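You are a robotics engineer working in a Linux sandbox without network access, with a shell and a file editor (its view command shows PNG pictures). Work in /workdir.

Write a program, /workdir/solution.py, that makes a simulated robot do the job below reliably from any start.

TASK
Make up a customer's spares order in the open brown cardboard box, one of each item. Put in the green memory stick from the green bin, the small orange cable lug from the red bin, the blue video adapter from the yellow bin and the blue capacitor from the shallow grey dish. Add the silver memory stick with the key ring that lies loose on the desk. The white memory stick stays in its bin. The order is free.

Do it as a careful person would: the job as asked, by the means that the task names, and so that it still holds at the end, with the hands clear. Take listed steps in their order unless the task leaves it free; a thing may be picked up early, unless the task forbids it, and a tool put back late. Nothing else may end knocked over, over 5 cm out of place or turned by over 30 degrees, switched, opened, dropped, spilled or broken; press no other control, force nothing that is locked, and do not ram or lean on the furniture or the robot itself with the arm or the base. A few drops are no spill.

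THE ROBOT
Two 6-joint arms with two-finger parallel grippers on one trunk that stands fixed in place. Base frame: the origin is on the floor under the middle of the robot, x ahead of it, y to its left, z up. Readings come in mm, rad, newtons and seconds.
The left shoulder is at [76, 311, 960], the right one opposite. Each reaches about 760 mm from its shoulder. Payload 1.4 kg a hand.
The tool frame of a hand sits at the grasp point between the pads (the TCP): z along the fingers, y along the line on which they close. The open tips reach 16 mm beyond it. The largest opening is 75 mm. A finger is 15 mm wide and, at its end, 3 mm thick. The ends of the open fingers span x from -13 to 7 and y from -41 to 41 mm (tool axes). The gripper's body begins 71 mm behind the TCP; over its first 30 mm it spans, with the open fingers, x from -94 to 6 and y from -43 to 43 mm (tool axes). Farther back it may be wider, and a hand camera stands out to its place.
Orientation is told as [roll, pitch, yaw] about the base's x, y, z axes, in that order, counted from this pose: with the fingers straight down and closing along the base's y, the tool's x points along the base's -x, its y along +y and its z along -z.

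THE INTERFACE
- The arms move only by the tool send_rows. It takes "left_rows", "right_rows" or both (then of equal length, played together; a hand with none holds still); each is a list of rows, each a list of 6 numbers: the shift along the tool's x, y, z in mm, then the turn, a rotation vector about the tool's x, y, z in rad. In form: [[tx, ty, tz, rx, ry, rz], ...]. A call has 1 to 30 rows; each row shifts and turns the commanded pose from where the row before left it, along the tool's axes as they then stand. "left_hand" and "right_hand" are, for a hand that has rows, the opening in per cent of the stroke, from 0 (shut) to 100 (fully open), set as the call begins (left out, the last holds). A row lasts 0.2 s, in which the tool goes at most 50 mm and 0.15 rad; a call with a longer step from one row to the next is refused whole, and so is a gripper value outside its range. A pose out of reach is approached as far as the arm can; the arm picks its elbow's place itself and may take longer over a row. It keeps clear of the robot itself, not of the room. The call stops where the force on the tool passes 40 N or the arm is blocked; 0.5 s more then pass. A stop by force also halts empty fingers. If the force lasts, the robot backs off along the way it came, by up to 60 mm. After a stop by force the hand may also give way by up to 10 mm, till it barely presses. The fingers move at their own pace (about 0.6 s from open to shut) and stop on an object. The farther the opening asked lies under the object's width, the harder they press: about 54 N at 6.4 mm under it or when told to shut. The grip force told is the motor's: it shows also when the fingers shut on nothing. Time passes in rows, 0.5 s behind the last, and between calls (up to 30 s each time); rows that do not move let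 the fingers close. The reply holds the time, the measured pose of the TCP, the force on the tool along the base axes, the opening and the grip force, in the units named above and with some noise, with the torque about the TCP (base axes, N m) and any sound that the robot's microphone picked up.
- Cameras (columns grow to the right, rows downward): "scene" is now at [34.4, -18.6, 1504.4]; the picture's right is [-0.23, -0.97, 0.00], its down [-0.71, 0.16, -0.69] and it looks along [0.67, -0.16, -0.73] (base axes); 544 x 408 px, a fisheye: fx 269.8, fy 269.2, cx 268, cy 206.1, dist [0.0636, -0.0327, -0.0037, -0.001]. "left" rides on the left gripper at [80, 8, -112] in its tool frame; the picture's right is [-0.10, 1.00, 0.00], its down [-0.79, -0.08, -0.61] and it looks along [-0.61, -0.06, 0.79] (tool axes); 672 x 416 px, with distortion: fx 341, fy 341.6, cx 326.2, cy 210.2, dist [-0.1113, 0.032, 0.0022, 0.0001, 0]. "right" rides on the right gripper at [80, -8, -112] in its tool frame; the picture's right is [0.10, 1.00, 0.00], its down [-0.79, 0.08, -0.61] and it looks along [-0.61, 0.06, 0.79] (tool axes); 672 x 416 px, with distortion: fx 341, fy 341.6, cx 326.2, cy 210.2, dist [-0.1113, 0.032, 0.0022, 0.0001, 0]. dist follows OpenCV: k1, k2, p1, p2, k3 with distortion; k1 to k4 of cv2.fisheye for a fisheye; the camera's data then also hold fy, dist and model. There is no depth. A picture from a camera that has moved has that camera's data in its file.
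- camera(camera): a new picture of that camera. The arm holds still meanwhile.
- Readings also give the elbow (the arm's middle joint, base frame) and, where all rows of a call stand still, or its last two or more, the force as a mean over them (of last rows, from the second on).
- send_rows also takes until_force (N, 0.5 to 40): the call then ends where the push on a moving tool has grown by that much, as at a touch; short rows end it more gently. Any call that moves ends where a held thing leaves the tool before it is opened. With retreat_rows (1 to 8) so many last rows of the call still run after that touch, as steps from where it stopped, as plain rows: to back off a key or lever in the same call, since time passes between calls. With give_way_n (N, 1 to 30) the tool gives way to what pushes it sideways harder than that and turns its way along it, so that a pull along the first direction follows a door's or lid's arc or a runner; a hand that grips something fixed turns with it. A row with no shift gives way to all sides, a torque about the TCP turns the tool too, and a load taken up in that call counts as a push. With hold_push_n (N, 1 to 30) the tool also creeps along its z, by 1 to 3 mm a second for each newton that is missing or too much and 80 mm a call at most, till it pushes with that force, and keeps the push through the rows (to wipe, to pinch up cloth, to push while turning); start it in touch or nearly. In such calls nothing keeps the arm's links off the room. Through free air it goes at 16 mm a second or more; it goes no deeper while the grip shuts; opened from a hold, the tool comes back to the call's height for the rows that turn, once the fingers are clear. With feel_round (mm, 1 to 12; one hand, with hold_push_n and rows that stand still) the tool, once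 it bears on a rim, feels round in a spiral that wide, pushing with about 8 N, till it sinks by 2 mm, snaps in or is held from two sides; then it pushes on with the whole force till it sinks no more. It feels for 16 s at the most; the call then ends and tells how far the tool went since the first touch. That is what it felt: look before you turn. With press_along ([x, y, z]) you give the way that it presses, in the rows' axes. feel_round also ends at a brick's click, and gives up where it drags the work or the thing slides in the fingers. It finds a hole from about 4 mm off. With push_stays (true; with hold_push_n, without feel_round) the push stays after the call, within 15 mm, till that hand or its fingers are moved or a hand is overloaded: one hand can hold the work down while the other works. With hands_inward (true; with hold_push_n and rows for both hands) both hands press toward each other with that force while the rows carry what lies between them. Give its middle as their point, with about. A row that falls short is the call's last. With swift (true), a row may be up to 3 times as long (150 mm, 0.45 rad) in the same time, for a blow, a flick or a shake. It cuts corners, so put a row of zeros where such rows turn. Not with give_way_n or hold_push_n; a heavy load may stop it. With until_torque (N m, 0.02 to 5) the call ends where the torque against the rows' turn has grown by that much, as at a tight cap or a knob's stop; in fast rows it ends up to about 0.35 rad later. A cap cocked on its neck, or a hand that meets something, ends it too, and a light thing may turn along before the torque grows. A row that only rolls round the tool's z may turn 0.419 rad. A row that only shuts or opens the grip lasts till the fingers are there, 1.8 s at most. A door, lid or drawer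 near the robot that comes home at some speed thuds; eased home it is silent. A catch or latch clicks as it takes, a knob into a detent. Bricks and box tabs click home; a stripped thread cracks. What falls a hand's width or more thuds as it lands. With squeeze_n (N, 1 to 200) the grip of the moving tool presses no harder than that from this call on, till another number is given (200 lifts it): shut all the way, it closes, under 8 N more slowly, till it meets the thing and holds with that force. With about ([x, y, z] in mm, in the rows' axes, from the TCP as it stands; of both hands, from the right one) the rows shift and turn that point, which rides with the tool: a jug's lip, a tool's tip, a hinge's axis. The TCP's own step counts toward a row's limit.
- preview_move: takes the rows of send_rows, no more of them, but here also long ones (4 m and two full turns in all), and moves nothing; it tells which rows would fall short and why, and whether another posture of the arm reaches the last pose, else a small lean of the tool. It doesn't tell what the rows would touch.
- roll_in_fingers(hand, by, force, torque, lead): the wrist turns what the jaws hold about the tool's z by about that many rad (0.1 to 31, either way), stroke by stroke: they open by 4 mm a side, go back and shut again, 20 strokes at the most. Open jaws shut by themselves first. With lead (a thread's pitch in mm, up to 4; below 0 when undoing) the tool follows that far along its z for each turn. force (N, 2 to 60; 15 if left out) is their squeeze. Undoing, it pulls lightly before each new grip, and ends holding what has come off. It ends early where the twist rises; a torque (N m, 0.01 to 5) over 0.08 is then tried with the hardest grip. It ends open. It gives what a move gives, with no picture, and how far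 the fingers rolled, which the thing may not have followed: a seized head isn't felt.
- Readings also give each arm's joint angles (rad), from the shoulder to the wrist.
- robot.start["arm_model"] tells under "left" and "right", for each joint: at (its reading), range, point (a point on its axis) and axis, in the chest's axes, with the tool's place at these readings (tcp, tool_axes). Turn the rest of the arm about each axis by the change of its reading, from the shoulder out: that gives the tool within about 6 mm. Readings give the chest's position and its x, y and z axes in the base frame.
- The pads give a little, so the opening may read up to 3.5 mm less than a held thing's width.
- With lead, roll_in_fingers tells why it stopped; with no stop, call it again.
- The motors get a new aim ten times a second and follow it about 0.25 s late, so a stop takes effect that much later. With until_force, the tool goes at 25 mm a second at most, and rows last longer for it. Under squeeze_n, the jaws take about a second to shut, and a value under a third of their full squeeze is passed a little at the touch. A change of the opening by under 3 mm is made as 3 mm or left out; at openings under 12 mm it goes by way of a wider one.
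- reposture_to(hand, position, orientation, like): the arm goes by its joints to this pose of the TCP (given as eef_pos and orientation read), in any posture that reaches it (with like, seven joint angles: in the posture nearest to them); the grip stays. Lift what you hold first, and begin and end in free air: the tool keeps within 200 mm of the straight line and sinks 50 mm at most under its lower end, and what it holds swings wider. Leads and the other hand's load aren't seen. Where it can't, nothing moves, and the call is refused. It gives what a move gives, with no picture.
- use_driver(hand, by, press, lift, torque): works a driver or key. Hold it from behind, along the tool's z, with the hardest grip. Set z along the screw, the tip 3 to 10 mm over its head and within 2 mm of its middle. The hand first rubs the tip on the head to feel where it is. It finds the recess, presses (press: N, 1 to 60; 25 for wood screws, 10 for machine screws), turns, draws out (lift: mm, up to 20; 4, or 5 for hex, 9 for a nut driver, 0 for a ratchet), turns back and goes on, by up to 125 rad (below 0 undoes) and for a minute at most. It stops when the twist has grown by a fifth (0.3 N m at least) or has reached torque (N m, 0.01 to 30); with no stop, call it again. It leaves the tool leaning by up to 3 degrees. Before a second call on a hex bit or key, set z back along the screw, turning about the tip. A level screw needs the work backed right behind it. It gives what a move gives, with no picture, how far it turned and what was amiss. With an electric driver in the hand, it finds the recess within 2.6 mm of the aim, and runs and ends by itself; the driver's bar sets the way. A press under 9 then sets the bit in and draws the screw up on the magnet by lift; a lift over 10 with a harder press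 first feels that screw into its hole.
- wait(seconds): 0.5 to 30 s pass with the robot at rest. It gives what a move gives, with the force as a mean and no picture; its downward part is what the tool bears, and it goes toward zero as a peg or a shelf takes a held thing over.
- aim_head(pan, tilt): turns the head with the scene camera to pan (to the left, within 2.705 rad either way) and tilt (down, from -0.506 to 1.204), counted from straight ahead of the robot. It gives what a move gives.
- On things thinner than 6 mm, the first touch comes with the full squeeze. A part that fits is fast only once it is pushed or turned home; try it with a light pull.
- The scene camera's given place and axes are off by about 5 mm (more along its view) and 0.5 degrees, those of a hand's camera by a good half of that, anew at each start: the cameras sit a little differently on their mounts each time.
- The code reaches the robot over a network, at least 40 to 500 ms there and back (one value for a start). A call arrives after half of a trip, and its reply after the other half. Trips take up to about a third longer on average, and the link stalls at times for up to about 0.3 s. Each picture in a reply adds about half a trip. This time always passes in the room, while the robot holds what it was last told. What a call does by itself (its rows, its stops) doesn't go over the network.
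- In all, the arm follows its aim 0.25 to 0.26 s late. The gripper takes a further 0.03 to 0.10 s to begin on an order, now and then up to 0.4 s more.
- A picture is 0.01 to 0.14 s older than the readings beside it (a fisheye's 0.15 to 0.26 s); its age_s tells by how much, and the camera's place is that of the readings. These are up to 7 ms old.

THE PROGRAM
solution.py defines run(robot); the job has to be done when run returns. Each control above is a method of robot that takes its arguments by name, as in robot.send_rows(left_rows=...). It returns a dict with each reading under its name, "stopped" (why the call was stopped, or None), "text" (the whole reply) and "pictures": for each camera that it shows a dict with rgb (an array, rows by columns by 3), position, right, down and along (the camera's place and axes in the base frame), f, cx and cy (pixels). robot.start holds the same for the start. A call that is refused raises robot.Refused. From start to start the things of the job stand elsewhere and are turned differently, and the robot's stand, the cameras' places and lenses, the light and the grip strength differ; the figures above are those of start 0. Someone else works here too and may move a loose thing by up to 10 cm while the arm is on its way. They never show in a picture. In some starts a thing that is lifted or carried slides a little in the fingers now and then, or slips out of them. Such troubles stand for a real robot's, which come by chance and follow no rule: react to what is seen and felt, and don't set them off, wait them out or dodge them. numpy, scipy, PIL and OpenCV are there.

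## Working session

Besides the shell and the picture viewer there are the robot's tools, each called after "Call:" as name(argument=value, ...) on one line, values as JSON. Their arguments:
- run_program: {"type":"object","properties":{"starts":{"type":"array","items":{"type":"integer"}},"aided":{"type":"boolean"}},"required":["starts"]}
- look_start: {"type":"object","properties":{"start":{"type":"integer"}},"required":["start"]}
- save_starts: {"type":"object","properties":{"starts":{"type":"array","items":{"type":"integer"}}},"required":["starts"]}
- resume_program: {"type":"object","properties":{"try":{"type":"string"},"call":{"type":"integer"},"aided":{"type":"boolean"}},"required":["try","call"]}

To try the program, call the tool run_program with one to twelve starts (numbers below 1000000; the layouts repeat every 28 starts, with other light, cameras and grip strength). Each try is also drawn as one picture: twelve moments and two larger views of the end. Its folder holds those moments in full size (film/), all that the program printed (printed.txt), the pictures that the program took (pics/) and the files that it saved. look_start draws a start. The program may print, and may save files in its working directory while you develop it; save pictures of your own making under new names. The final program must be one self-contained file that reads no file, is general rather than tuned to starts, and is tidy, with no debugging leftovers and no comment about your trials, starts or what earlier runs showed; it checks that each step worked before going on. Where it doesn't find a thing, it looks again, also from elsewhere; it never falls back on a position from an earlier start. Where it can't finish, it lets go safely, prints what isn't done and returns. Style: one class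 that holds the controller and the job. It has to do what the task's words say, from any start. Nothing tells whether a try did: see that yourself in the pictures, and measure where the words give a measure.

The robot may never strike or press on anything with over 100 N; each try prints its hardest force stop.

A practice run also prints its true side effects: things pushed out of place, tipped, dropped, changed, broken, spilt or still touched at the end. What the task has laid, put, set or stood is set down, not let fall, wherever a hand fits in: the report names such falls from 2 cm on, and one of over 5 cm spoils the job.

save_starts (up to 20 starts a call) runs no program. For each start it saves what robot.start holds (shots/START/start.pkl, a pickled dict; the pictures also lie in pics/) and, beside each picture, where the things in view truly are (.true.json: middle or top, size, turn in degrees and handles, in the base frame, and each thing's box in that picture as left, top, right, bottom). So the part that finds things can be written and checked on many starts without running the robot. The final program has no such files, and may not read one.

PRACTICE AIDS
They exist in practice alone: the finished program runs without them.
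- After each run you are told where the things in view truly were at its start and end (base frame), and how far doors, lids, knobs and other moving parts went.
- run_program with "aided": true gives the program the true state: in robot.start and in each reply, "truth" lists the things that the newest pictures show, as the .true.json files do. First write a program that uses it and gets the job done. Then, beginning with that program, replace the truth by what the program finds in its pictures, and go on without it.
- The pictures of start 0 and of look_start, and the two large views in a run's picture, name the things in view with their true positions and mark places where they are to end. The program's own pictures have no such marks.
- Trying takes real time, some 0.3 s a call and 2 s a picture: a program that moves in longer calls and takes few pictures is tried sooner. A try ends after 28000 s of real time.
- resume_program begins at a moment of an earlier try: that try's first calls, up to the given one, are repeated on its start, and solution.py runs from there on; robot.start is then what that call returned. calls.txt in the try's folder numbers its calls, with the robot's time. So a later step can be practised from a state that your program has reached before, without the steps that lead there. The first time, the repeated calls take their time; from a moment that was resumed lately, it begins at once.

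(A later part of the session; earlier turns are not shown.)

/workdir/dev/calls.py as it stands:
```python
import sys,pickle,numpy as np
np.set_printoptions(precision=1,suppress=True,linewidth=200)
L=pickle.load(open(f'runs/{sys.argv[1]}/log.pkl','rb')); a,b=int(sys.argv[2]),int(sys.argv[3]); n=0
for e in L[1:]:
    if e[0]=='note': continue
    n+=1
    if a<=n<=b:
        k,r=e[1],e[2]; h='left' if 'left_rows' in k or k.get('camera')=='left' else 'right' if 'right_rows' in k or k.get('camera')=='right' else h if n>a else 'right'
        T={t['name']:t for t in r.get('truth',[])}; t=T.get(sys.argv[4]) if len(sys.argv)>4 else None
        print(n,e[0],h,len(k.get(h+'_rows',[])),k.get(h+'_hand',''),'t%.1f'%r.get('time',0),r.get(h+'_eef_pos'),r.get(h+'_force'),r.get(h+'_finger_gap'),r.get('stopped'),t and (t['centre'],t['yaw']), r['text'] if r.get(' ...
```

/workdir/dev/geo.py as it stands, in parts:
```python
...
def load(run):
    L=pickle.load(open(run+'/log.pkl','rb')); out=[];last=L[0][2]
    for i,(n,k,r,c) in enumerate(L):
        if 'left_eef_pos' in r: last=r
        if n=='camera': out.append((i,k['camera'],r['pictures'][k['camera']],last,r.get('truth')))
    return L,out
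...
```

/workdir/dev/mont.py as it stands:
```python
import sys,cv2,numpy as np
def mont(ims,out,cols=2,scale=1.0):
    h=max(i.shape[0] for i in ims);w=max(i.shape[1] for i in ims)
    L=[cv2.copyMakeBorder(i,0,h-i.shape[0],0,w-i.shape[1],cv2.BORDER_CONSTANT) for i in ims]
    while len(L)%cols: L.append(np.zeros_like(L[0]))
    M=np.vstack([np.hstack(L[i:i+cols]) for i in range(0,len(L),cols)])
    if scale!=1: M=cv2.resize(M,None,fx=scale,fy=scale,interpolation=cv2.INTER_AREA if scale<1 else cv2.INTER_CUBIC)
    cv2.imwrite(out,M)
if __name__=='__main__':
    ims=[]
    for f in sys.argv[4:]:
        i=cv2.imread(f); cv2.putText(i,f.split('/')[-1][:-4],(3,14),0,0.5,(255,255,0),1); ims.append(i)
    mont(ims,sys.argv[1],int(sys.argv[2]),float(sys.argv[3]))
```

```bash
cd /workdir && awk '$1>=84 && $1<=125' runs/014_start5/notes.txt | cut -c1-210; python3 dev/calls.py 014_start5 86 112 "parts dish" | cut -c1-150
```

```text
85 t148 fit right 180 0.94 [ 0.9  1.  -0.5] [-0.4  0.  -0. ] tips [ 0.8 -1.   1.2] {}
85 t148 spot capacitor r150 L1.33 [ 431.3 -154.3  764. ] 196 dish   err [-0.1 -0.3  0. ] 16
85 t148 plan capacitor right (array([ 427.8, -155.3,  780.9]), 'tilt 30', {'room': 25.0, 'score': 18.8, 'skew': 0.0, 'gap': 44.0}, '')
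87 t155 fit right 256 0.88 [ 0.2 -1.2  2.2] [-0.  -0.3 -0.3] tips [ 1.2 -1.   0.5] {}
87 t155 spot capacitor r15 L1.52 [ 430.8 -153.8  764. ] 326 dish   err [-0.7 -0.   0. ] -32
88 t158    go 1 z836 [ 0.1 -0.3  5.1] [ 0.5 -1.  -0.1] lag [ 0.2 -0.1  4.2] [-0.2, -0.2, 1.7] 44.9
89 t158 fit right 184 0.77 [0.2 0.9 0.3] [-0.1  0.   0.1] tips [ 1.2 -1.   0.5] {}
89 t158 spot capacitor r15 L1.16 [ 430.2 -153.4  764. ] 155 dish   err [-1.3  0.6  0. ] -24
91 t161    go 2 z821 [-0.3 -0.8 -2.4] [-0.1 -0.  -0.3] lag [-4.9 -2.5  0.9] [-2.7, -1.0, 1.5] 44.9
92 t161 fit right 132 0.73 [-0.5  0.4 -0.1] [-0.1  0.   0.1] tips [ 1.2 -1.   0.2] {}
92 t161 spot capacitor r15 L0.95 [ 430.7 -153.4  764. ] 157 dish   err [-0.8  0.7  0. ] -22
94 t166    touch [5.7 3.5 0.6] lag [ 5.8  4.9 11. ] [-1.5, 1.1, 6.3]
96 t167 fit right 73 0.62 [ 0.1 -0.1 -0.2] [ 0. -0. -0.] tips [ 1.2 -1.   0.2] {'dish': (25, 55)}
96 t167 spot capacitor r15 L0.40 [ 434.6 -152.4  764. ] 0 dish  LYING err [ 1.8 -0.5  0. ] 0
96 t167 spot capacitor r130 L0.40 [ 434.7 -152.3  764. ] 1 dish  LYING err [ 1.9 -0.4  0. ] 1
96 t167 SETBACK the capacitor isn't where it was
97 t171    go 1 z817 [ 2.1 -0.3 -2.6] [ 0.  -0.1  0.1] lag [ 2.4  0.5 -1.7] [4.4, 2.1, -2.7] 44.9
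98 t172    go 1 z888 [-3.  -1.5 -4. ] [-0.1  0.7  0.2] lag [-0.6 -0.8 -6.2] [1.8, -0.2, -1.3] 44.9
100 t175 fit right 187 0.92 [ 0.4 -0.5 -0.5] [ 0.1  0.  -0. ] tips [ 1.2 -1.   0.5] {}
100 t175 spot capacitor r150 L1.41 [ 437.3 -151.8  764. ] 237 dish   err [-0.4  0.1  0. ] 58
100 t175 plan capacitor right (array([ 434.1, -153.5,  780.9]), 'tilt 30', {'room': 24.9, 'score': 18.8, 'skew': -0.0, 'gap': 44.0}, '')
102 t181 fit right 250 0.88 [-0.3  0.3  0.5] [-0.1 -0.1 -0. ] tips [ 1.2 -1.   0.5] {}
102 t181 spot capacitor r15 L1.52 [ 437.3 -151.8  764. ] 356 dish   err [-0.5  0.1  0. ] -2
103 t184    go 1 z836 [ 0.2 -1.3  4.6] [ 0.1 -0.7  0. ] lag [-1.3  0.   3.9] [-0.3, 0.8, 1.9] 44.9
104 t184 fit right 171 0.77 [0.6 0.2 0.4] [-0.  -0.  -0.1] tips [ 1.2 -1.   0.5] {'dish': (28, 60)}
104 t184 spot capacitor r15 L1.07 [ 436.3 -151.8  764. ] 170 dish   err [-1.5  0.1  0. ] -8
105 t186    go 1 z821 [ 0.3 -0.1 -2. ] [0.3 0.  0.2] lag [-1.4 -0.1  1.2] [-1.3, -0.7, 1.5] 44.9
106 t186 fit right 116 0.63 [-0.  -0.2  0.1] [-0.1  0.1 -0. ] tips [ 1.2 -1.   0.2] {'red': (4, 23), 'dish': (22, 60)}
106 t186 spot capacitor r15 L1.02 [ 436.3 -151.8  764. ] 171 dish   err [-1.5  0.1  0. ] -8
108 t190    touch [5.5 1.6 1.1] lag [ 8.2  1.8 11.5] [-2.8, -0.9, 6.1]
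110 t192 fit right 47 0.39 [ 0.8 -0.1 -0.4] [-0. -0. -0.] tips [ 1.2 -1.   0.5] {'dish': (1, 56)}
110 t192 SETBACK a container isn't where it was
111 t194    go 1 z817 [-1.1 -0.7 -3.5] [-0.   0.  -0.2] lag [-0.3 -0.2 -2.4] [5.4, 2.9, -2.9] 44.9
112 t195    go 1 z888 [-3.8 -0.  -3.8] [-0.4  0.7  0.1] lag [-4.2 -0.  -6. ] [0.2, 1.7, -2.0] 44.9
116 t201 spot key stick r330 L0.34 [ 734.5 -397.9  760. ] 176 None -1  err [ 285.1 -515.7   -4. ] 0
116 t201 survey {'box': array([475.2, 135.4,  -0. ]), 'green': array([445.2, 341.2,   0. ]), 'red': array([627.8, 356.2,   0. ]), 'yellow': array([435.2, -34.7,   0. ]), 'dish': array([ 453.4, -144.7,   -0. ])}
118 t206 fit right 173 0.86 [ 1.   0.4 -0.4] [ 0.3 -0.  -0.1] tips [ 1.2 -1.   0.5] {}
118 t206 spot capacitor r150 L1.42 [ 449.8 -144.7  764. ] 90 dish   err [-0.5  0.4  0. ] -88
118 t206 plan capacitor right (array([ 446.3, -145.7,  780.9]), 'tilt 30', {'room': 20.2, 'score': 18.8, 'skew': -0.0, 'gap': 44.0}, '')
120 t212 fit right 240 0.92 [-0.1  0.8  0.1] [-0.1 -0.  -0.1] tips [ 1.2 -1.   0.5] {}
120 t212 spot capacitor r15 L1.51 [ 449.3 -144.7  764. ] 326 dish   err [-0.9  0.3  0. ] -32
121 t214    go 1 z836 [1.8 3.5 6.6] [ 0.5 -1.1 -0. ] lag [0.4 1.8 4.1] [-0.3, -0.6, 1.8] 44.9
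122 t214 fit right 183 0.91 [ 0.2  0.3 -0.1] [-0. -0. -0.] tips [ 1.2 -1.   0.5] {}
122 t214 spot capacitor r15 L1.21 [ 448.7 -144.7  764. ] 151 dish   err [-1.5  0.4  0. ] -28
123 t217    go 1 z821 [-0.9  0.8 -1.9] [-0.1  0.  -0.1] lag [-0.3  3.   2.3] [-1.1, -0.2, 2.1] 44.9
124 t217 fit right 125 0.74 [-0.7  0.3  0.1] [-0.1  0.1  0.1] tips [ 1.5 -1.  -0.5] {'dish': (34, 62)}
124 t217 spot capacitor r15 L0.97 [ 448.2 -146.3  764. ] 160 dish   err [-8.3  0.2  0. ] -18
86 send_rows right 12 58.666666666666664 t155.3 [384.6, -166.5, 891.9] [4.0, 1.4, 0.3] 44.9 None ([430.0, -155.0, 766.0], -180.0) 
87 camera right 0  t0.0 None None None None ([430.0, -155.0, 766.0], -180.0) 
88 send_rows right 5  t157.8 [404.4, -159.4, 842.1] [-0.2, -0.2, 1.7] 44.9 None ([430.0, -155.0, 766.0], -180.0) 
89 camera right 0  t0.0 None None None None ([430.0, -155.0, 766.0], -180.0) 
90 send_rows right 3  t160.1 [404.8, -159.6, 819.4] [-2.4, -0.7, 0.5] 44.9 None ([430.0, -155.0, 766.0], -180.0) 
91 send_rows right 3  t161.3 [409.3, -158.5, 819.5] [-2.7, -1.0, 1.5] 44.9 None ([430.0, -155.0, 766.0], -180.0) 
92 camera right 0  t0.0 None None None None ([430.0, -155.0, 766.0], -180.0) 
93 send_rows right 8  t164.6 [430.9, -150.0, 783.6] [0.2, 0.1, 1.2] 44.9 None ([435.0, -153.0, 766.0], 180.0) 
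94 send_rows right 2  t165.7 [432.4, -150.1, 782.8] [-1.5, 1.1, 6.3] 44.9 None ([435.0, -153.0, 766.0], 180.0) 
95 send_rows right 2  t166.7 [432.7, -149.5, 783.7] [0.3, 0.8, 0.7] 44.9 None ([436.0, -153.0, 766.0], 180.0) 
96 camera right 0  t0.0 None None None None ([436.0, -153.0, 766.0], 180.0) 
97 send_rows right 4  t170.8 [420.5, -154.1, 816.3] [4.4, 2.1, -2.7] 44.9 None ([436.0, -153.0, 766.0], 180.0) 
98 send_rows right 4  t172.5 [386.0, -164.1, 885.2] [1.8, -0.2, -1.3] 44.9 None ([436.0, -153.0, 766.0], 180.0) 
99 send_rows right 11 100.0 t175.4 [428.5, -152.6, 886.8] [-7.4, -2.9, -0.9] 75.1 None ([436.0, -153.0, 766.0], 180.0) 
100 camera right 0  t0.0 None None None None ([436.0, -153.0, 766.0], 180.0) 
101 send_rows right 10 58.666666666666664 t181.1 [392.7, -172.3, 889.2] [4.1, 2.7, 1.1] 44.9 None ([436.0, -153.0, 766.0], 180.0) 
102 camera right 0  t0.0 None None None None ([436.0, -153.0, 766.0], 180.0) 
103 send_rows right 5  t183.6 [412.9, -163.9, 842.2] [-0.3, 0.8, 1.9] 44.9 None ([436.0, -153.0, 766.0], 180.0) 
104 camera right 0  t0.0 None None None None ([436.0, -153.0, 766.0], 180.0) 
105 send_rows right 3  t185.9 [416.6, -160.8, 819.4] [-1.3, -0.7, 1.5] 44.9 None ([436.0, -153.0, 766.0], 180.0) 
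106 camera right 0  t0.0 None None None None ([436.0, -153.0, 766.0], 180.0) 
107 send_rows right 8  t189.4 [435.2, -152.5, 783.2] [-4.1, -1.1, 4.0] 44.9 None ([445.0, -149.0, 766.0], -180.0) 
108 send_rows right 2  t190.4 [436.6, -151.2, 782.7] [-2.8, -0.9, 6.1] 44.9 None ([446.0, -148.0, 766.0], 180.0) 
109 send_rows right 2  t191.5 [437.3, -151.2, 783.6] [2.3, 1.3, 2.9] 44.9 None ([447.0, -148.0, 766.0], 180.0) 
110 camera right 0  t0.0 None None None None ([447.0, -148.0, 766.0], 180.0) 
111 send_rows right 4  t193.6 [422.8, -158.2, 815.2] [5.4, 2.9, -2.9] 44.9 None ([447.0, -148.0, 766.0], 180.0) 
112 send_rows right 4  t195.0 [393.2, -171.9, 885.6] [0.2, 1.7, -2.0] 44.9 None ([447.0, -148.0, 766.0], 180.0) 
```

```bash
cd /workdir && awk '$1>=280 && $1<=326' runs/014_start20/notes.txt | grep -v " fit " | cut -c1-190; python3 dev/calls.py 014_start20 290 301 "keyring memory stick" | cut -c1-250; echo; awk '$1>=60 && $1<=100' runs/014_start15/notes.txt | grep -v " fit "| cut -c1-190; grep -E "^3[0-2] " runs/014_start20/notes.txt | cut -c1-220
```

```text
281 t536 spot adapter r30 L1.15 [493.7  52.6 764. ] 6 box   err [-0.  -0.1  0. ] -2
281 t536 spot capacitor r30 L0.75 [474.1 101.3 764. ] 181 box   err [1.2 0.5 0. ] 5
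281 t536 spot green stick r30 L1.12 [529.6 109.6 764. ] 106 box   err [ 1.6 -0.9  0. ] -1
281 t536 spot lug r30 L1.21 [588.5 120.3 764. ] 37 box   err [-3.6 -1.9  0. ] -41
284 t547 spot key stick r150 L1.05 [ 714.4 -131.6  760. ] 138 None -1  err [-2.9 -1.   0. ] 1
284 t547 plan key stick right (array([ 709.4, -130.1,  780.4]), 'tilt 45', {'gap': 0.0}, array([-106.1, -106.1,    0. ]))
286 t556 spot key stick r15 L1.07 [ 713.4 -134.6  760. ] 135 None -1  err [-4.2 -3.2  0. ] -1
288 t560    go 2 z835 [ 4.  -0.   6.7] [ 0.2 -0.7 -0.1] lag [1.5 0.6 4.5] [-5.1, -1.4, 1.2] 0.0
289 t560 spot key stick r15 L1.06 [ 717.3 -133.7  760. ] 135 None -1  err [-0.3 -2.3  0. ] -1
292 t565    go 3 z796 [ 0.5 -0.7 -3.9] [-0.2  0.2 -0.2] lag [ 0.7 -2.5 -3.3] [2.5, -0.5, -1.7] 0.0
293 t565 spot key stick r15 L0.71 [ 721.9 -129.1  760. ] 135 None -1  err [4.3 2.3 0. ] 0
296 t572 SETBACK the right arm stopped: stopped in row 3 (right hand): the arm was blocked; the commanded pose is now the measured one
298 t576 SETBACK the right arm stopped: stopped in row 4 (right hand): the arm was blocked (hand on something outside); the commanded pose is now the measured one
300 t580 SETBACK the right arm stopped: stopped in row 3 (right hand): the arm was blocked; the commanded pose is now the measured one
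301 t581    go 1 z883 [3.8 1.8 2.8] [ 0.1 -1.  -0.1] lag [4.2 2.2 3. ] [8.4, 1.7, -1.3] 0.0
303 t585 spot key stick r150 L1.05 [ 714.9 -132.6  760. ] 137 None -1  err [-2.6  0.3  0. ] 0
303 t585 plan key stick right (array([ 709.6, -127.4,  780.4]), 'tilt 45', {'gap': 0.0}, array([-106.1, -106.1,    0. ]))
305 t594 spot key stick r15 L1.07 [ 715.3 -133.1  760. ] 135 None -1  err [-3.  -0.7  0. ] -1
307 t599    go 2 z835 [ 1.5 -1.1  3.1] [ 0.5 -0.6 -0.4] lag [ 1.6  1.4 10.8] [-5.5, -1.8, 1.6] 0.0
308 t599 spot key stick r15 L1.06 [ 717.4 -134.   760. ] 135 None -1  err [-0.9 -1.7  0. ] -1
310 t602    go 2 z796 [2.4 0.1 2. ] [-0.2  0.1  0.2] lag [10.   3.5 19.3] [-0.7, 0.5, 2.1] 0.0
311 t602 spot key stick r15 L0.83 [ 721.5 -134.   760. ] 136 None -1  err [ 3.2 -1.7  0. ] 0
313 t606    touch [ 4.   0.9 -2. ] lag [11.8  4.7 24.4] [-2.6, -0.8, 3.5]
315 t612    go 1 z804 [-12.2 -10.4 -17.3] [-0.9  3.3 -0.7] lag [7.3 2.2 2.8] [5.2, 0.4, -3.4] 0.0
316 t614    go 1 z883 [-0.6 -3.1  2. ] [-0.7 -0.   0.1] lag [ 6.4 -0.1  4.5] [3.8, -0.3, -1.8] 0.0
318 t619 spot key stick r150 L1.04 [ 649.  -197.6  760. ] 133 None -1  err [-20.6  -2.9   0. ] -1
318 t619 plan key stick right (array([ 636.8, -187.1,  776.1]), 'tilt 40', {'room': 5.8, 'score': -54.2, 'skew': 16.0, 'gap': 30.0}, '')
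320 t623 spot key stick r15 L1.07 [ 673.4 -193.2  760. ] 135 None -1  err [3.9 1.5 0. ] 0
320 t623 spot key stick r130 L1.07 [ 673.5 -193.1  760. ] 135 None -1  err [4.  1.6 0. ] 0
320 t623 SETBACK the key stick isn't where it was
322 t627 spot key stick r150 L1.07 [ 671.  -192.6  760. ] 135 None -1  err [1.4 2.1 0. ] 0
322 t627 plan key stick right (array([ 668.3, -189.9,  781.8]), 'tilt 35', {'gap': 0.0}, array([-106.1, -106.1,    0. ]))
324 t638 spot key stick r15 L1.07 [ 668.  -196.6  760. ] 135 None -1  err [-1.9 -2.1  0. ] 0
326 t642    go 2 z837 [ 1.8 -0.7  3.4] [ 0.2 -0.  -0. ] lag [ 3.9  1.4 10.8] [-6.6, -0.4, 1.6] 0.0
290 send_rows right 5  t562.1 [712.4, -138.5, 782.2] [7.7, 1.3, 0.0] 0.0 None ([750.0, -144.0, 763.0], 47.0) 
291 send_rows right 3  t563.4 [706.3, -138.8, 773.1] [1.5, -0.6, -0.2] 0.0 None ([750.0, -144.0, 763.0], 47.0) 
292 send_rows right 3  t564.7 [710.6, -137.1, 777.9] [2.5, -0.5, -1.7] 0.0 None ([750.0, -144.0, 763.0], 47.0) 
293 camera right 0  t0.0 None None None None ([750.0, -144.0, 763.0], 47.0) 
294 send_rows right 7  t567.6 [710.6, -132.8, 734.2] [6.8, 0.5, -3.1] 0.0 None ([750.0, -144.0, 763.0], 47.0) 
295 send_rows right 3  t569.5 [719.1, -130.9, 726.0] [6.5, 1.1, -2.3] 0.0 stopped in row 3 (right hand): the arm was blocked; the commanded pose is now the measured one ([750.0, -144.0, 763.0], 47.0) time: 569.5
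left_eef_pos: [275.7, 452.6, 1021.3]
left_orientation: [0.033, -0.051, -0.033]
left_force: [0.5, -0.5, -0.2]
left_ft_torque: [-0.03, 0.02, 0.03]
left_finger_gap: 75.0
left_grasp_force: 0.1
left_joint angles: [-0.527, 0.063, 0.0, 1.588, 1.429, 1.573, -0.559]
left_elbow: [92.1, 318.3, 1223.0]
right_eef_pos: [719.1, -130.9, 726.0]
right_orientation: [0.674, 0.073, -1.326]
right_force: [6.5, 1.1, -2.3]
right_ft_torque: [-0.03, 0.07, 0.0]
right_finger_gap: 0.0
right_grasp_force: 0.2
right_joint angles: [0.161, 1.606, 0.0, 0.363, 0.503, 1.461, 1.55]
right_elbow: [339.9, -255.2, 950.9]
right joints allow a turn about the tool's z of: [0.349, 0.0]
chest position: [0.1, -0.1, 960.0]
chest axes: [[1.0, 0.0, 0.0], [0.0, 1.0, 0.0], [0.0, 0.0, 1.0]]
head pan, tilt: [0.101, 0.949]
stops so far: 1
stopped in row 3 (right hand): the arm was blocked; the commanded pose is now the measured one
296 wait right 0  t571.7 [734.0, -128.1, 748.0] [4.4, 1.1, 1.1] 0.0 None ([750.0, -145.0, 763.0], 47.0) 
297 send_rows right 4  t573.7 [733.6, -129.0, 815.4] [-18.9, -3.6, 5.1] 0.0 stopped in row 4 (right hand): the arm was blocked (hand on something outside); the commanded pose is now the measured one ([750.0, -145.0, 763.0], 47.0) time: 573.7
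left_eef_pos: [275.7, 452.7, 1021.3]
left_orientation: [0.033, -0.051, -0.033]
left_force: [0.3, -0.4, 0.2]
left_ft_torque: [-0.01, 0.02, -0.03]
left_finger_gap: 75.0
left_grasp_force: 0.1
left_joint angles: [-0.527, 0.063, 0.0, 1.588, 1.428, 1.573, -0.559]
left_elbow: [92.1, 318.3, 1223.0]
right_eef_pos: [733.6, -129.0, 815.4]
right_orientation: [0.843, 0.072, -1.322]
right_force: [-18.9, -3.6, 5.1]
right_ft_torque: [0.03, -0.12, -0.02]
right_finger_gap: 0.0
right_grasp_force: 0.0
right_joint angles: [0.157, 1.288, 0.0, 0.768, 0.246, 1.454, 1.562]
right_elbow: [330.0, -256.9, 1034.1]
right joints allow a turn about the tool's z of: [0.349, -0.524]
chest position: [-0.0, -0.1, 960.0]
chest axes: [[1.0, 0.0, 0.0001], [0.0, 1.0, 0.0], [-0.0001, 0.0, 1.0]]
head pan, tilt: [0.101, 0.949]
stops so far: 2
stopped in row 4 (right hand): the arm was blocked (hand on something outside); the commanded pose is now the measured one
298 wait right 0  t575.9 [729.3, -134.5, 816.8] [-20.1, -4.4, 7.6] 0.0 None ([750.0, -145.0, 763.0], 47.0) 
299 send_rows right 3  t577.8 [680.4, -143.5, 824.4] [-6.3, -1.9, -1.6] 0.0 stopped in row 3 (right hand): the arm was blocked; the commanded pose is now the measured one ([750.0, -145.0, 763.0], 47.0) time: 577.8
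left_eef_pos: [275.7, 452.7, 1021.3]
left_orientation: [0.033, -0.051, -0.033]
left_force: [0.7, 0.1, 0.2]
left_ft_torque: [0.01, -0.02, -0.01]
left_finger_gap: 75.0
left_grasp_force: 0.1
left_joint angles: [-0.527, 0.063, 0.0, 1.588, 1.428, 1.573, -0.559]
left_elbow: [92.1, 318.3, 1223.0]
right_eef_pos: [680.4, -143.5, 824.4]
right_orientation: [0.775, 0.082, -1.328]
right_force: [-6.3, -1.9, -1.6]
right_ft_torque: [0.0, 0.0, -0.04]
right_finger_gap: 0.0
right_grasp_force: 0.2
right_joint angles: [0.145, 1.023, 0.0, 1.218, 0.131, 1.445, 1.559]
right_elbow: [302.9, -264.0, 1097.9]
right joints allow a turn about the tool's z of: [0.349, -3.665]
chest position: [0.1, -0.1, 960.0]
chest axes: [[1.0, 0.0, 0.0], [0.0, 1.0, 0.0], [0.0, 0.0, 1.0]]
head pan, tilt: [0.101, 0.949]
stops so far: 3
stopped in row 3 (right hand): the arm was blocked; the commanded pose is now the measured one
300 wait right 0  t580.0 [683.8, -143.1, 829.0] [-6.6, -0.7, -0.3] 0.0 None ([750.0, -145.0, 763.0], 47.0) 
301 send_rows right 2  t581.1 [657.5, -149.8, 868.2] [8.4, 1.7, -1.3] 0.0 None ([750.0, -145.0, 763.0], 47.0) 

61 t107    go 2 z836 [0.1 0.1 4.2] [ 0.2 -0.3  0.1] lag [ 3.8 -2.5  4.6] [-4.1, -1.2, 0.1] 45.1
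62 t107 spot adapter r15 L1.14 [477.6 -35.9 764. ] 269 yellow   err [-2.2 -2.7  0. ] 0
63 t110    go 1 z811 [0.  1.6 1. ] [ 0.2  0.1 -0.2] lag [ 4.1 -1.   6.1] [-0.6, -1.2, 1.6] 45.1
64 t110 spot adapter r15 L1.07 [477.6 -37.3 764. ] 90 yellow   err [-2.  -4.1  0. ] 0
66 t114    touch [ 1.9  1.1 -0. ] lag [ 3.7  1.  14.7] [-2.0, -2.0, 4.3]
68 t115 spot adapter r15 L0.00 [481.5 -22.3 764. ] 88 yellow   err [0.  9.8 0. ] -1
68 t115 spot adapter r130 L0.00 [481.2 -20.3 764. ] 270 yellow   err [-0.3 11.8  0. ] 0
68 t115 SETBACK the adapter isn't where it was
69 t118    go 1 z817 [-3.7 -0.2 -9.8] [-0.8  1.   0.1] lag [-3.1  0.3 -9.1] [-0.5, 1.8, -2.9] 45.1
70 t119    go 1 z888 [ 1.1 -1.6  2. ] [ 0.2 -0.4 -0.2] lag [-2.8 -0.8 -7.6] [0.0, -0.2, -2.1] 45.1
72 t124 spot adapter r150 L1.08 [480.6 -32.7 764. ] 90 yellow   err [-0.9 -0.8  0. ] 0
72 t124 plan adapter right (array([480.6, -37.6, 780.9]), 'tilt 30', {'room': 25.0, 'score': 20.7, 'skew': 0.0, 'gap': 46.0}, '')
74 t132 spot adapter r15 L1.10 [480.6 -35.  764. ] 270 yellow   err [-1.  -3.1  0. ] 0
76 t136    go 2 z836 [-0.9 -0.6 -0.3] [ 0.1  0.3 -0. ] lag [ 0.5 -1.1  1.7] [-3.1, -2.1, 0.6] 45.5
77 t136 spot adapter r15 L1.11 [479.6 -32.5 764. ] 89 yellow   err [-2.  -0.8  0. ] -1
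78 t138    go 1 z811 [-0.2  2.3  3.8] [0.4 0.3 0.4] lag [0.4 1.3 5.9] [-3.0, -1.3, 1.1] 45.5
79 t138 spot adapter r15 L1.11 [480.6 -35.9 764. ] 269 yellow   err [-1.  -4.4  0. ] 0
82 t143    touch [ 2.2 -0.5 -0.3] lag [ 6.6 -1.5 18.8] [-1.4, -2.1, 6.8]
84 t144 spot adapter r15 L0.00 [477.5 -23.9 764. ] -6 yellow   err [-4.1  7.6  0. ] 82
84 t144 spot adapter r130 L0.00 [479.5 -21.9 764. ] -6 yellow   err [-2.1  9.6  0. ] 82
85 t149    gap 0 17.6
87 t152    go 1 z816 [ -2.7  -2.4 -10.2] [-0.6  1.1 -0.1] lag [-1.9 -2.8 -8.6] [1.6, 1.7, -2.4] 17.6
88 t154    go 1 z888 [ 1.4 -0.5  0.5] [-0.1  0.1  0.2] lag [-0.9 -3.  -8.2] [-4.7, -1.2, -3.1] 17.6
88 t154 plan release (array([453.5,  99.3, 781. ]), 'tilt 30', {'score': 11.1}, '')
91 t158    go 1 z846 [ 0.6 -1.5  3.3] [ 0.3 -0.4  0.1] lag [ 2.2 -1.1  8.2] [0.4, -0.2, 2.3] 17.6
93 t160    go 1 z801 [-1.6  1.3 -1.9] [-0.4  0.3  0.2] lag [ 0.3 -0.1  5.7] [-0.6, -1.4, 1.6] 17.6
95 t163    touch [3.9 1.8 3.7] lag [ 6.4  4.4 22. ] [5.2, 2.8, 5.6]
97 t166    gap 29.6 29.5
98 t167    go 1 z820 [-1.1  2.3 -7.1] [-0.3 -0.1 -0.2] lag [-1.2  2.3 -5.7] [6.2, 5.8, -0.6] 29.5
99 t169    go 1 z888 [-0.4 -4.4 -5.9] [-1.   0.7  0.2] lag [ -2.2  -1.5 -11.5] [-3.2, -1.3, -2.2] 29.5
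100 t169 spot adapter r40 L0.56 [455.8 116.9 764. ] 278 box   err [-1.2  3.8  1. ] 3
30 t63 fit right 83 0.89 [-1.6 -2.5 -0.1] [ 0.4 -0.3 -0.3] tips [ 2.  -2.8 -3. ] {}
30 t63 spot key stick r150 L0.40 [ 712.7 -142.6  760. ] 142 None -1  err [-5.2 -2.7  0. ] 6
32 t66 fit right 1 0.01 [-0.  0. -0.] [ 0. -0. -0.] tips [ 2.  -2.8 -3. ] {'box': (0, 54), 'red': (0, 43), 'yellow': (1, 38)}
32 t66 SETBACK a container isn't where it was
```

```bash
cd /workdir && cat > dev/pics.py <<'EOF'
import sys,pickle,numpy as np,cv2
from mont import mont
L=pickle.load(open(f'runs/{sys.argv[1]}/log.pkl','rb')); want=list(map(int,sys.argv[2:])); n=0; ims=[]
for e in L[1:]:
    if e[0]=='note': continue
    n+=1
    if e[0]=='camera' and n in want:
        im=np.ascontiguousarray(np.uint8(e[2]['pictures'][e[1]['camera']]['rgb'])[...,::-1]); cv2.putText(im,str(n),(3,14),0,.5,(255,255,0),1); ims.append(im)
mont(ims,'view/m.png',2 if len(ims)<=4 else 3,1 if len(ims)<=4 else .7)
EOF
python3 dev/pics.py 014_start20 32 284 286 287 288 289 290 291 292 293 303
```

```text
(no output)
```

View /workdir/view/m.png

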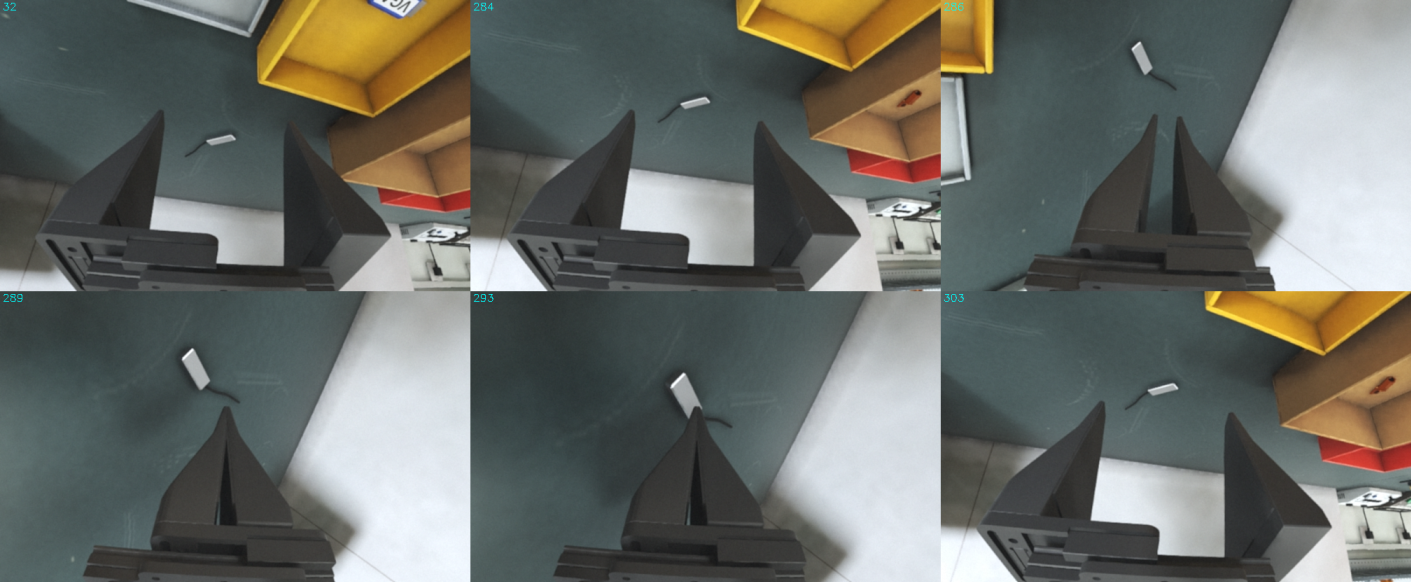

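```bash
cd /workdir; ls; ls src dev; wc -l src/*.py; cat dev/build.sh
```

```text
dev
pics
runs
shots
solution.py
src
start0
view
dev:
all22.sh
base.py
build.sh
calls.py
data.py
e1.py
e2.py
fit.py
geo.py
kin.py
lag.py
mk.py
mont.py
old_f_job.py
pics.py
show.py
t1.py
t10.py
t11.py
t12.py
t13.py
t14.py
t2.py
t20.py
t21.py
t22.py
t23.py
t3.py
t4.py
t5.py
t6.py
t7.py
t8.py
t9.py
tab.py
tr.py
truth.py
wrap.py

src:
a_head.py
b_kin.py
c_cam.py
d_see.py
e_plan.py
f_job.py
  134 src/a_head.py
  128 src/b_kin.py
  247 src/c_cam.py
  159 src/d_see.py
  205 src/e_plan.py
  420 src/f_job.py
 1293 total
#!/bin/sh
# usage: build.sh see|final
cd /workdir
join() { for f in "$@"; do cat $f; printf '\n\n'; done; }
if [ "$1" = final ]; then join src/[a-z]_*.py | sed -e :a -e '/^\n*$/{$d;N;ba' -e '}' > solution.py
else join src/[a-z]_*.py dev/truth.py dev/wrap.py > solution.py; fi
python3 -c "import ast;ast.parse(open('solution.py').read())"
```

```bash
cd /workdir; cat src/a_head.py src/b_kin.py
```

```text
"""Make up the spares order: five small things go into the cardboard box.

The head camera finds the containers and tells roughly where each thing lies.
The arms read their pose some degrees off, so every hand picture is fitted to
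the containers' outlines, which keeps an error model of that arm up to date.
Grasps and set-downs are chosen from many candidates by reach and clearance,
and both end with a light touch on the surface.

Lengths are in mm, angles in rad, poses are (position, axes) in the base frame.
"""
import itertools

import cv2
import numpy as np
from scipy.linalg import block_diag
from scipy.ndimage import map_coordinates
from scipy.spatial import KDTree
from scipy.spatial.transform import Rotation

DESK = 760.0
WALL = 4.0
BINS = {  # outer length, width and height
    "box": (240, 190, 70),
    "green": (170, 200, 50),
    "red": (170, 200, 50),
    "yellow": (160, 116, 40),
    "dish": (130, 90, 12),
}
THINGS = {  # home container; length, width and height; how far off its middle it may be gripped
    "key stick": (None, (42, 14, 7), 9),
    "adapter": ("yellow", (38, 18, 14), 5),
    "capacitor": ("dish", (16, 16, 24), 0),
    "green stick": ("green", (54, 19, 9), 8),
    "lug": ("red", (36, 10, 9), 0),
    "white stick": ("green", (54, 19, 9), 0),
}
ORDER = {  # what goes into the box, and where it best lies from the box's middle
    "key stick": (55, -35, 0),
    "adapter": (-15, -50, 0),
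    "capacitor": (-75, -50, 0),
    "green stick": (-55, 45, 0),
    "lug": (45, 50, 0),
}
CORD = np.array([[-21.0, 0.0], [-85.0, 30.0]])  # its ends, in the key stick's own axes

HANDS = ("left", "right")
JOINTS = [0, 1, 3, 4, 5, 6]
STRAIGHT_ELBOW = 0.24
STROKE = 75.0
TIP = 16.0
UP = np.array([0.0, 0.0, 1.0])
DOWNWARD = np.diag([-1.0, 1.0, -1.0])
FINGER_EDGES = (  # outline of one finger in tool axes, y from its inner face
    ((-8.5, 0.0, 13.2), (-43.5, 0.0, -39.8), 20),
    ((5.8, 3.0, 15.2), (7.3, 7.2, -14.8), 14),
    ((7.5, 10.2, -21.8), (7.3, 23.2, -52.8), 14),
    ((3.3, 0.0, 15.5), (-4.7, 0.0, 15.2), 6),
)
MOUNT_ERRORS = np.array(list(itertools.product(np.arange(-7.0, 7.1), repeat=3)))
FINGER_FACE = np.array([(x, 0, z) for z in np.arange(TIP, -12, -2) for x in np.arange(6, 0.68 * (z - TIP) - 6.1, -2)])
FINGER_END = np.array(list(itertools.product((-6, 6), (-3, 3), [TIP])))
TILTS = np.radians([-12, 0, 7, 14, 20, 25, 30, 35, 40, 45])
TRAVEL_HEIGHT = DESK + 110.0  # of the fingertips
AMPLE = 25.0  # more clearance than this counts for nothing
WITHIN_REACH = np.array([620.0, -100.0, DESK])
FAINT, LIKELY, SURE = 0.35, 0.55, 0.8  # degrees of likeness
ATTEMPTS = 9
EMPTY = 4.5  # fingers that shut farther than this hold nothing
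RELEASE = 12.0  # how far the fingers open to let go
SQUEEZE = 20.0
PRESS = 4.0  # how far the soft arm aims past a surface to be sure of touching it


# ---------------------------------------------------------------- geometry

def ramp(x, zero, one):
    return np.clip((x - zero) / (one - zero), 0.0, 1.0)


def wrapped(angle, period=2 * np.pi):
    return (angle + period / 2) % period - period / 2


def rotation(vector):
    return Rotation.from_rotvec(vector).as_matrix()


def rotation_vector(matrix):
    return Rotation.from_matrix(matrix).as_rotvec()


def turn(angle):
    return rotation(np.multiply.outer(angle, UP))


def heading(angle):
    return np.stack([np.cos(angle), np.sin(angle), np.zeros_like(angle)], -1)


def applied(matrix, vector):
    return (matrix @ np.asarray(vector)[..., None])[..., 0]


def hand_axes(yaw, tilt, spin=0.0):
    """Fingers leaning by tilt toward yaw; without spin they close along a level line."""
    return turn(yaw) @ rotation(np.multiply.outer(tilt, [0.0, -1.0, 0.0])) @ turn(spin) @ DOWNWARD


def combinations(*choices):
    return [grid.ravel() for grid in np.meshgrid(*choices, indexing="ij")]


def from_bin(place, points):
    return points @ turn(place[2]).T + [place[0], place[1], DESK]


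def into_bin(place, points):
    return (points - np.array([place[0], place[1], DESK])) @ turn(place[2])


def beyond_wall(name, place, points):
    """Level distance from a container's outer wall, negative within it."""
    over = np.abs(into_bin(place, points)[..., :2]) - np.array(BINS[name][:2]) / 2
    return np.linalg.norm(np.maximum(over, 0), axis=-1) + np.minimum(over.max(-1), 0)


def bin_at(bins, point):
    return next((name for name in bins if beyond_wall(name, bins[name], point) < 0), None)


def floor_at(bins, point):
    return DESK + (WALL if bin_at(bins, point) else 0.0)


# -------------------------------------------------------------------- arms

def make_arm(start, hand):
    """An arm's geometry and its error model.

    The error holds six joint offsets, then a shift of the tool, a turn of the
    tool and a shift of the shoulder. "tips" is where the fingers truly lie
    against the place that the camera's mount would suggest.
    """
    model = start["arm_model"][hand]
    chest, axes = np.array(start["chest position"]), np.array(start["chest axes"]).T
    arm = {
        "at": np.array(model["at"])[JOINTS],
        "range": np.array(model["range"])[JOINTS],
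        "points": np.array(model["point"])[JOINTS] @ axes.T + chest,
        "axes": np.array(model["axis"])[JOINTS] @ axes.T,
        "tcp": axes @ model["tcp"] + chest,
        "tool": Rotation.from_matrix(axes @ np.array(model["tool_axes"]).T).as_matrix(),
        "error": np.zeros(15),
        "tips": np.zeros(3),
        "last look": np.full(6, np.inf),
        "votes": -(MOUNT_ERRORS ** 2).sum(1) / 100,
    }
    arm["axes"] /= np.linalg.norm(arm["axes"], axis=1, keepdims=True)
    arm["range"][2, 0] = STRAIGHT_ELBOW + 0.15
    arm["usable"] = arm["range"] + np.outer([0.2, 0.1, 0.22, 0.12, 0.2, 0.12], [1, -1])
    # The joint offsets turn the hand by degrees but shift it by millimetres only.
    doubt = np.diag(np.repeat([0.015, 0.07, 5.0, 0.015, 25.0], 3) ** 2)
    shift = error_effect(arm, arm["at"])[:3]
    gain = doubt @ shift.T @ np.linalg.inv(shift @ doubt @ shift.T + 8.0 ** 2 * np.eye(3))
    arm["doubt"] = doubt - gain @ shift @ doubt
    return arm


def forward(arm, joints, as_read=False):
    """Tool position, axes and Jacobian for joint readings: truly, or as the robot reads them."""
    error = np.zeros(15) if as_read else arm["error"]
    angles = joints - arm["at"] + error[:6]
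    axes = np.broadcast_to(np.eye(3), angles.shape[:-1] + (3, 3))
    origin, hinges = error[12:], []
    for i, (point, axis) in enumerate(zip(arm["points"], arm["axes"])):
        hinges.append((axes @ point + origin, axes @ axis))
        step = rotation(np.multiply.outer(angles[..., i], axis))
        origin, axes = origin + applied(axes, point - step @ point), axes @ step
    tool = axes @ arm["tool"] @ rotation(error[9:12])
    position = axes @ arm["tcp"] + origin + tool @ (error[6:9] + (0 if as_read else arm["tips"]))
    columns = [np.concatenate([np.cross(axis, position - point), axis], -1) for point, axis in hinges]
    return position, tool, np.stack(columns, -1)


def error_effect(arm, joints):
    """How each number of the error model shifts and turns the tool."""
    _, tool, jacobian = forward(arm, joints)
    none = np.zeros((3, 3))
    return np.hstack([jacobian, np.block([[tool, none, np.eye(3)], [none, tool, none]])])


def inverse(arm, position, axes, seed=None, limits="usable"):
    """Joint readings that truly put the tool at these poses, and how far each one misses."""
    if seed is None:
        seed = np.array([0.0, 0.9, 1.1, 1.0, np.pi / 2, 0.0]) + np.zeros(position.shape[:-1] + (6,))
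        seed[..., 0] = bearing(arm, position) * np.sign(arm["axes"][0, 2])
    joints = seed + np.zeros(position.shape[:-1] + (6,))
    weight = np.repeat([1.0, 300.0], 3)
    for _ in range(20):
        place, tool, jacobian = forward(arm, joints)
        miss = np.concatenate([position - place, rotation_vector(axes @ tool.swapaxes(-1, -2))], -1) * weight
        if np.abs(miss).max() < 0.05:
            break
        transposed = jacobian.swapaxes(-1, -2) * weight
        normal = transposed @ transposed.swapaxes(-1, -2) + 50.0 * np.eye(6)
        step = np.linalg.solve(normal, transposed @ miss[..., None])[..., 0]
        step *= 0.5 / np.maximum(0.5, np.abs(step).max(-1, keepdims=True))
        joints = np.clip(joints + step, *arm[limits].T)
    return joints, np.linalg.norm(miss, axis=-1)


def bearing(arm, position):
    offset = position - arm["points"][0]
    return np.arctan2(offset[..., 1], offset[..., 0])


def hand_points(gap):
    """Points over the fingers, the gripper's body, the camera and the wrist, in tool axes."""
    points = []
    for z in np.linspace(TIP, -70, 9):
        thick, far = np.interp(-z, [-TIP, 18, 55], [3, 8, 25]), -6 - 0.68 * (TIP - z)
        for x, side in itertools.product(np.linspace(8, far, 2 + int(-far / 16)), (-1, 1)):
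            points.append((x, side * (gap / 2 + thick), z))
    half = max(48.0, gap / 2 + 25)
    points += [(x, y, -71) for x in np.linspace(-94, 6, 8) for y in (-half, half)]
    points += [(x, y, z) for x in (-94, 6) for y in np.linspace(-half, half, 7) for z in (-71, -101)]
    points += list(itertools.product((66, 80, 94), (-22, 0, 22), (-126, -98)))
    points += list(np.linspace((10, 0, -135), (66, 0, -115), 5))
    points += [40 * heading(angle) + [0, 0, z] for angle in np.arange(8) * np.pi / 4 for z in (-130, -160, -190)]
    return np.array(points, float)


def clearance(points, bins, things=()):
    """Least distance of each set of points (last two axes) from the walls and the things."""
    room = np.full(points.shape[:-1], AMPLE)
    for name, place in bins.items():
        above = points[..., 2] - DESK - BINS[name][2]
        near = above < AMPLE
        level = np.abs(beyond_wall(name, place, points[near]) + WALL / 2) - WALL / 2
        room[near] = np.minimum(room[near], corner_distance(level, above[near]))
    for thing in things:
        above = points[..., 2] - thing["at"][2] - thing["size"][2]
        near = above < AMPLE
        level = KDTree(footprint(thing)[:, :2]).query(points[near][:, :2], distance_upper_bound=2 * AMPLE)[0] - 3
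        room[near] = np.minimum(room[near], corner_distance(level, above[near]))
    return room.min(-1)


def corner_distance(level, above):
    return np.hypot(np.maximum(level, 0), np.maximum(above, 0)) + np.minimum(np.maximum(level, above), 0)


def footprint(thing, spacing=9.0):
    """Points that cover a thing from above, at the height of its foot."""
    length, width, _ = thing["size"]
    x, y = combinations(*(np.linspace(-side / 2, side / 2, 2 + int(side / spacing)) for side in (length, width)))
    points = np.stack([x, y], -1)
    if thing["name"] == "key stick":
        points = np.vstack([points, np.linspace(*CORD, 2 + int(70 / spacing)) * [1, thing["cord side"]]])
    return np.c_[points, np.zeros(len(points))] @ turn(thing["angle"]).T + thing["at"]
```

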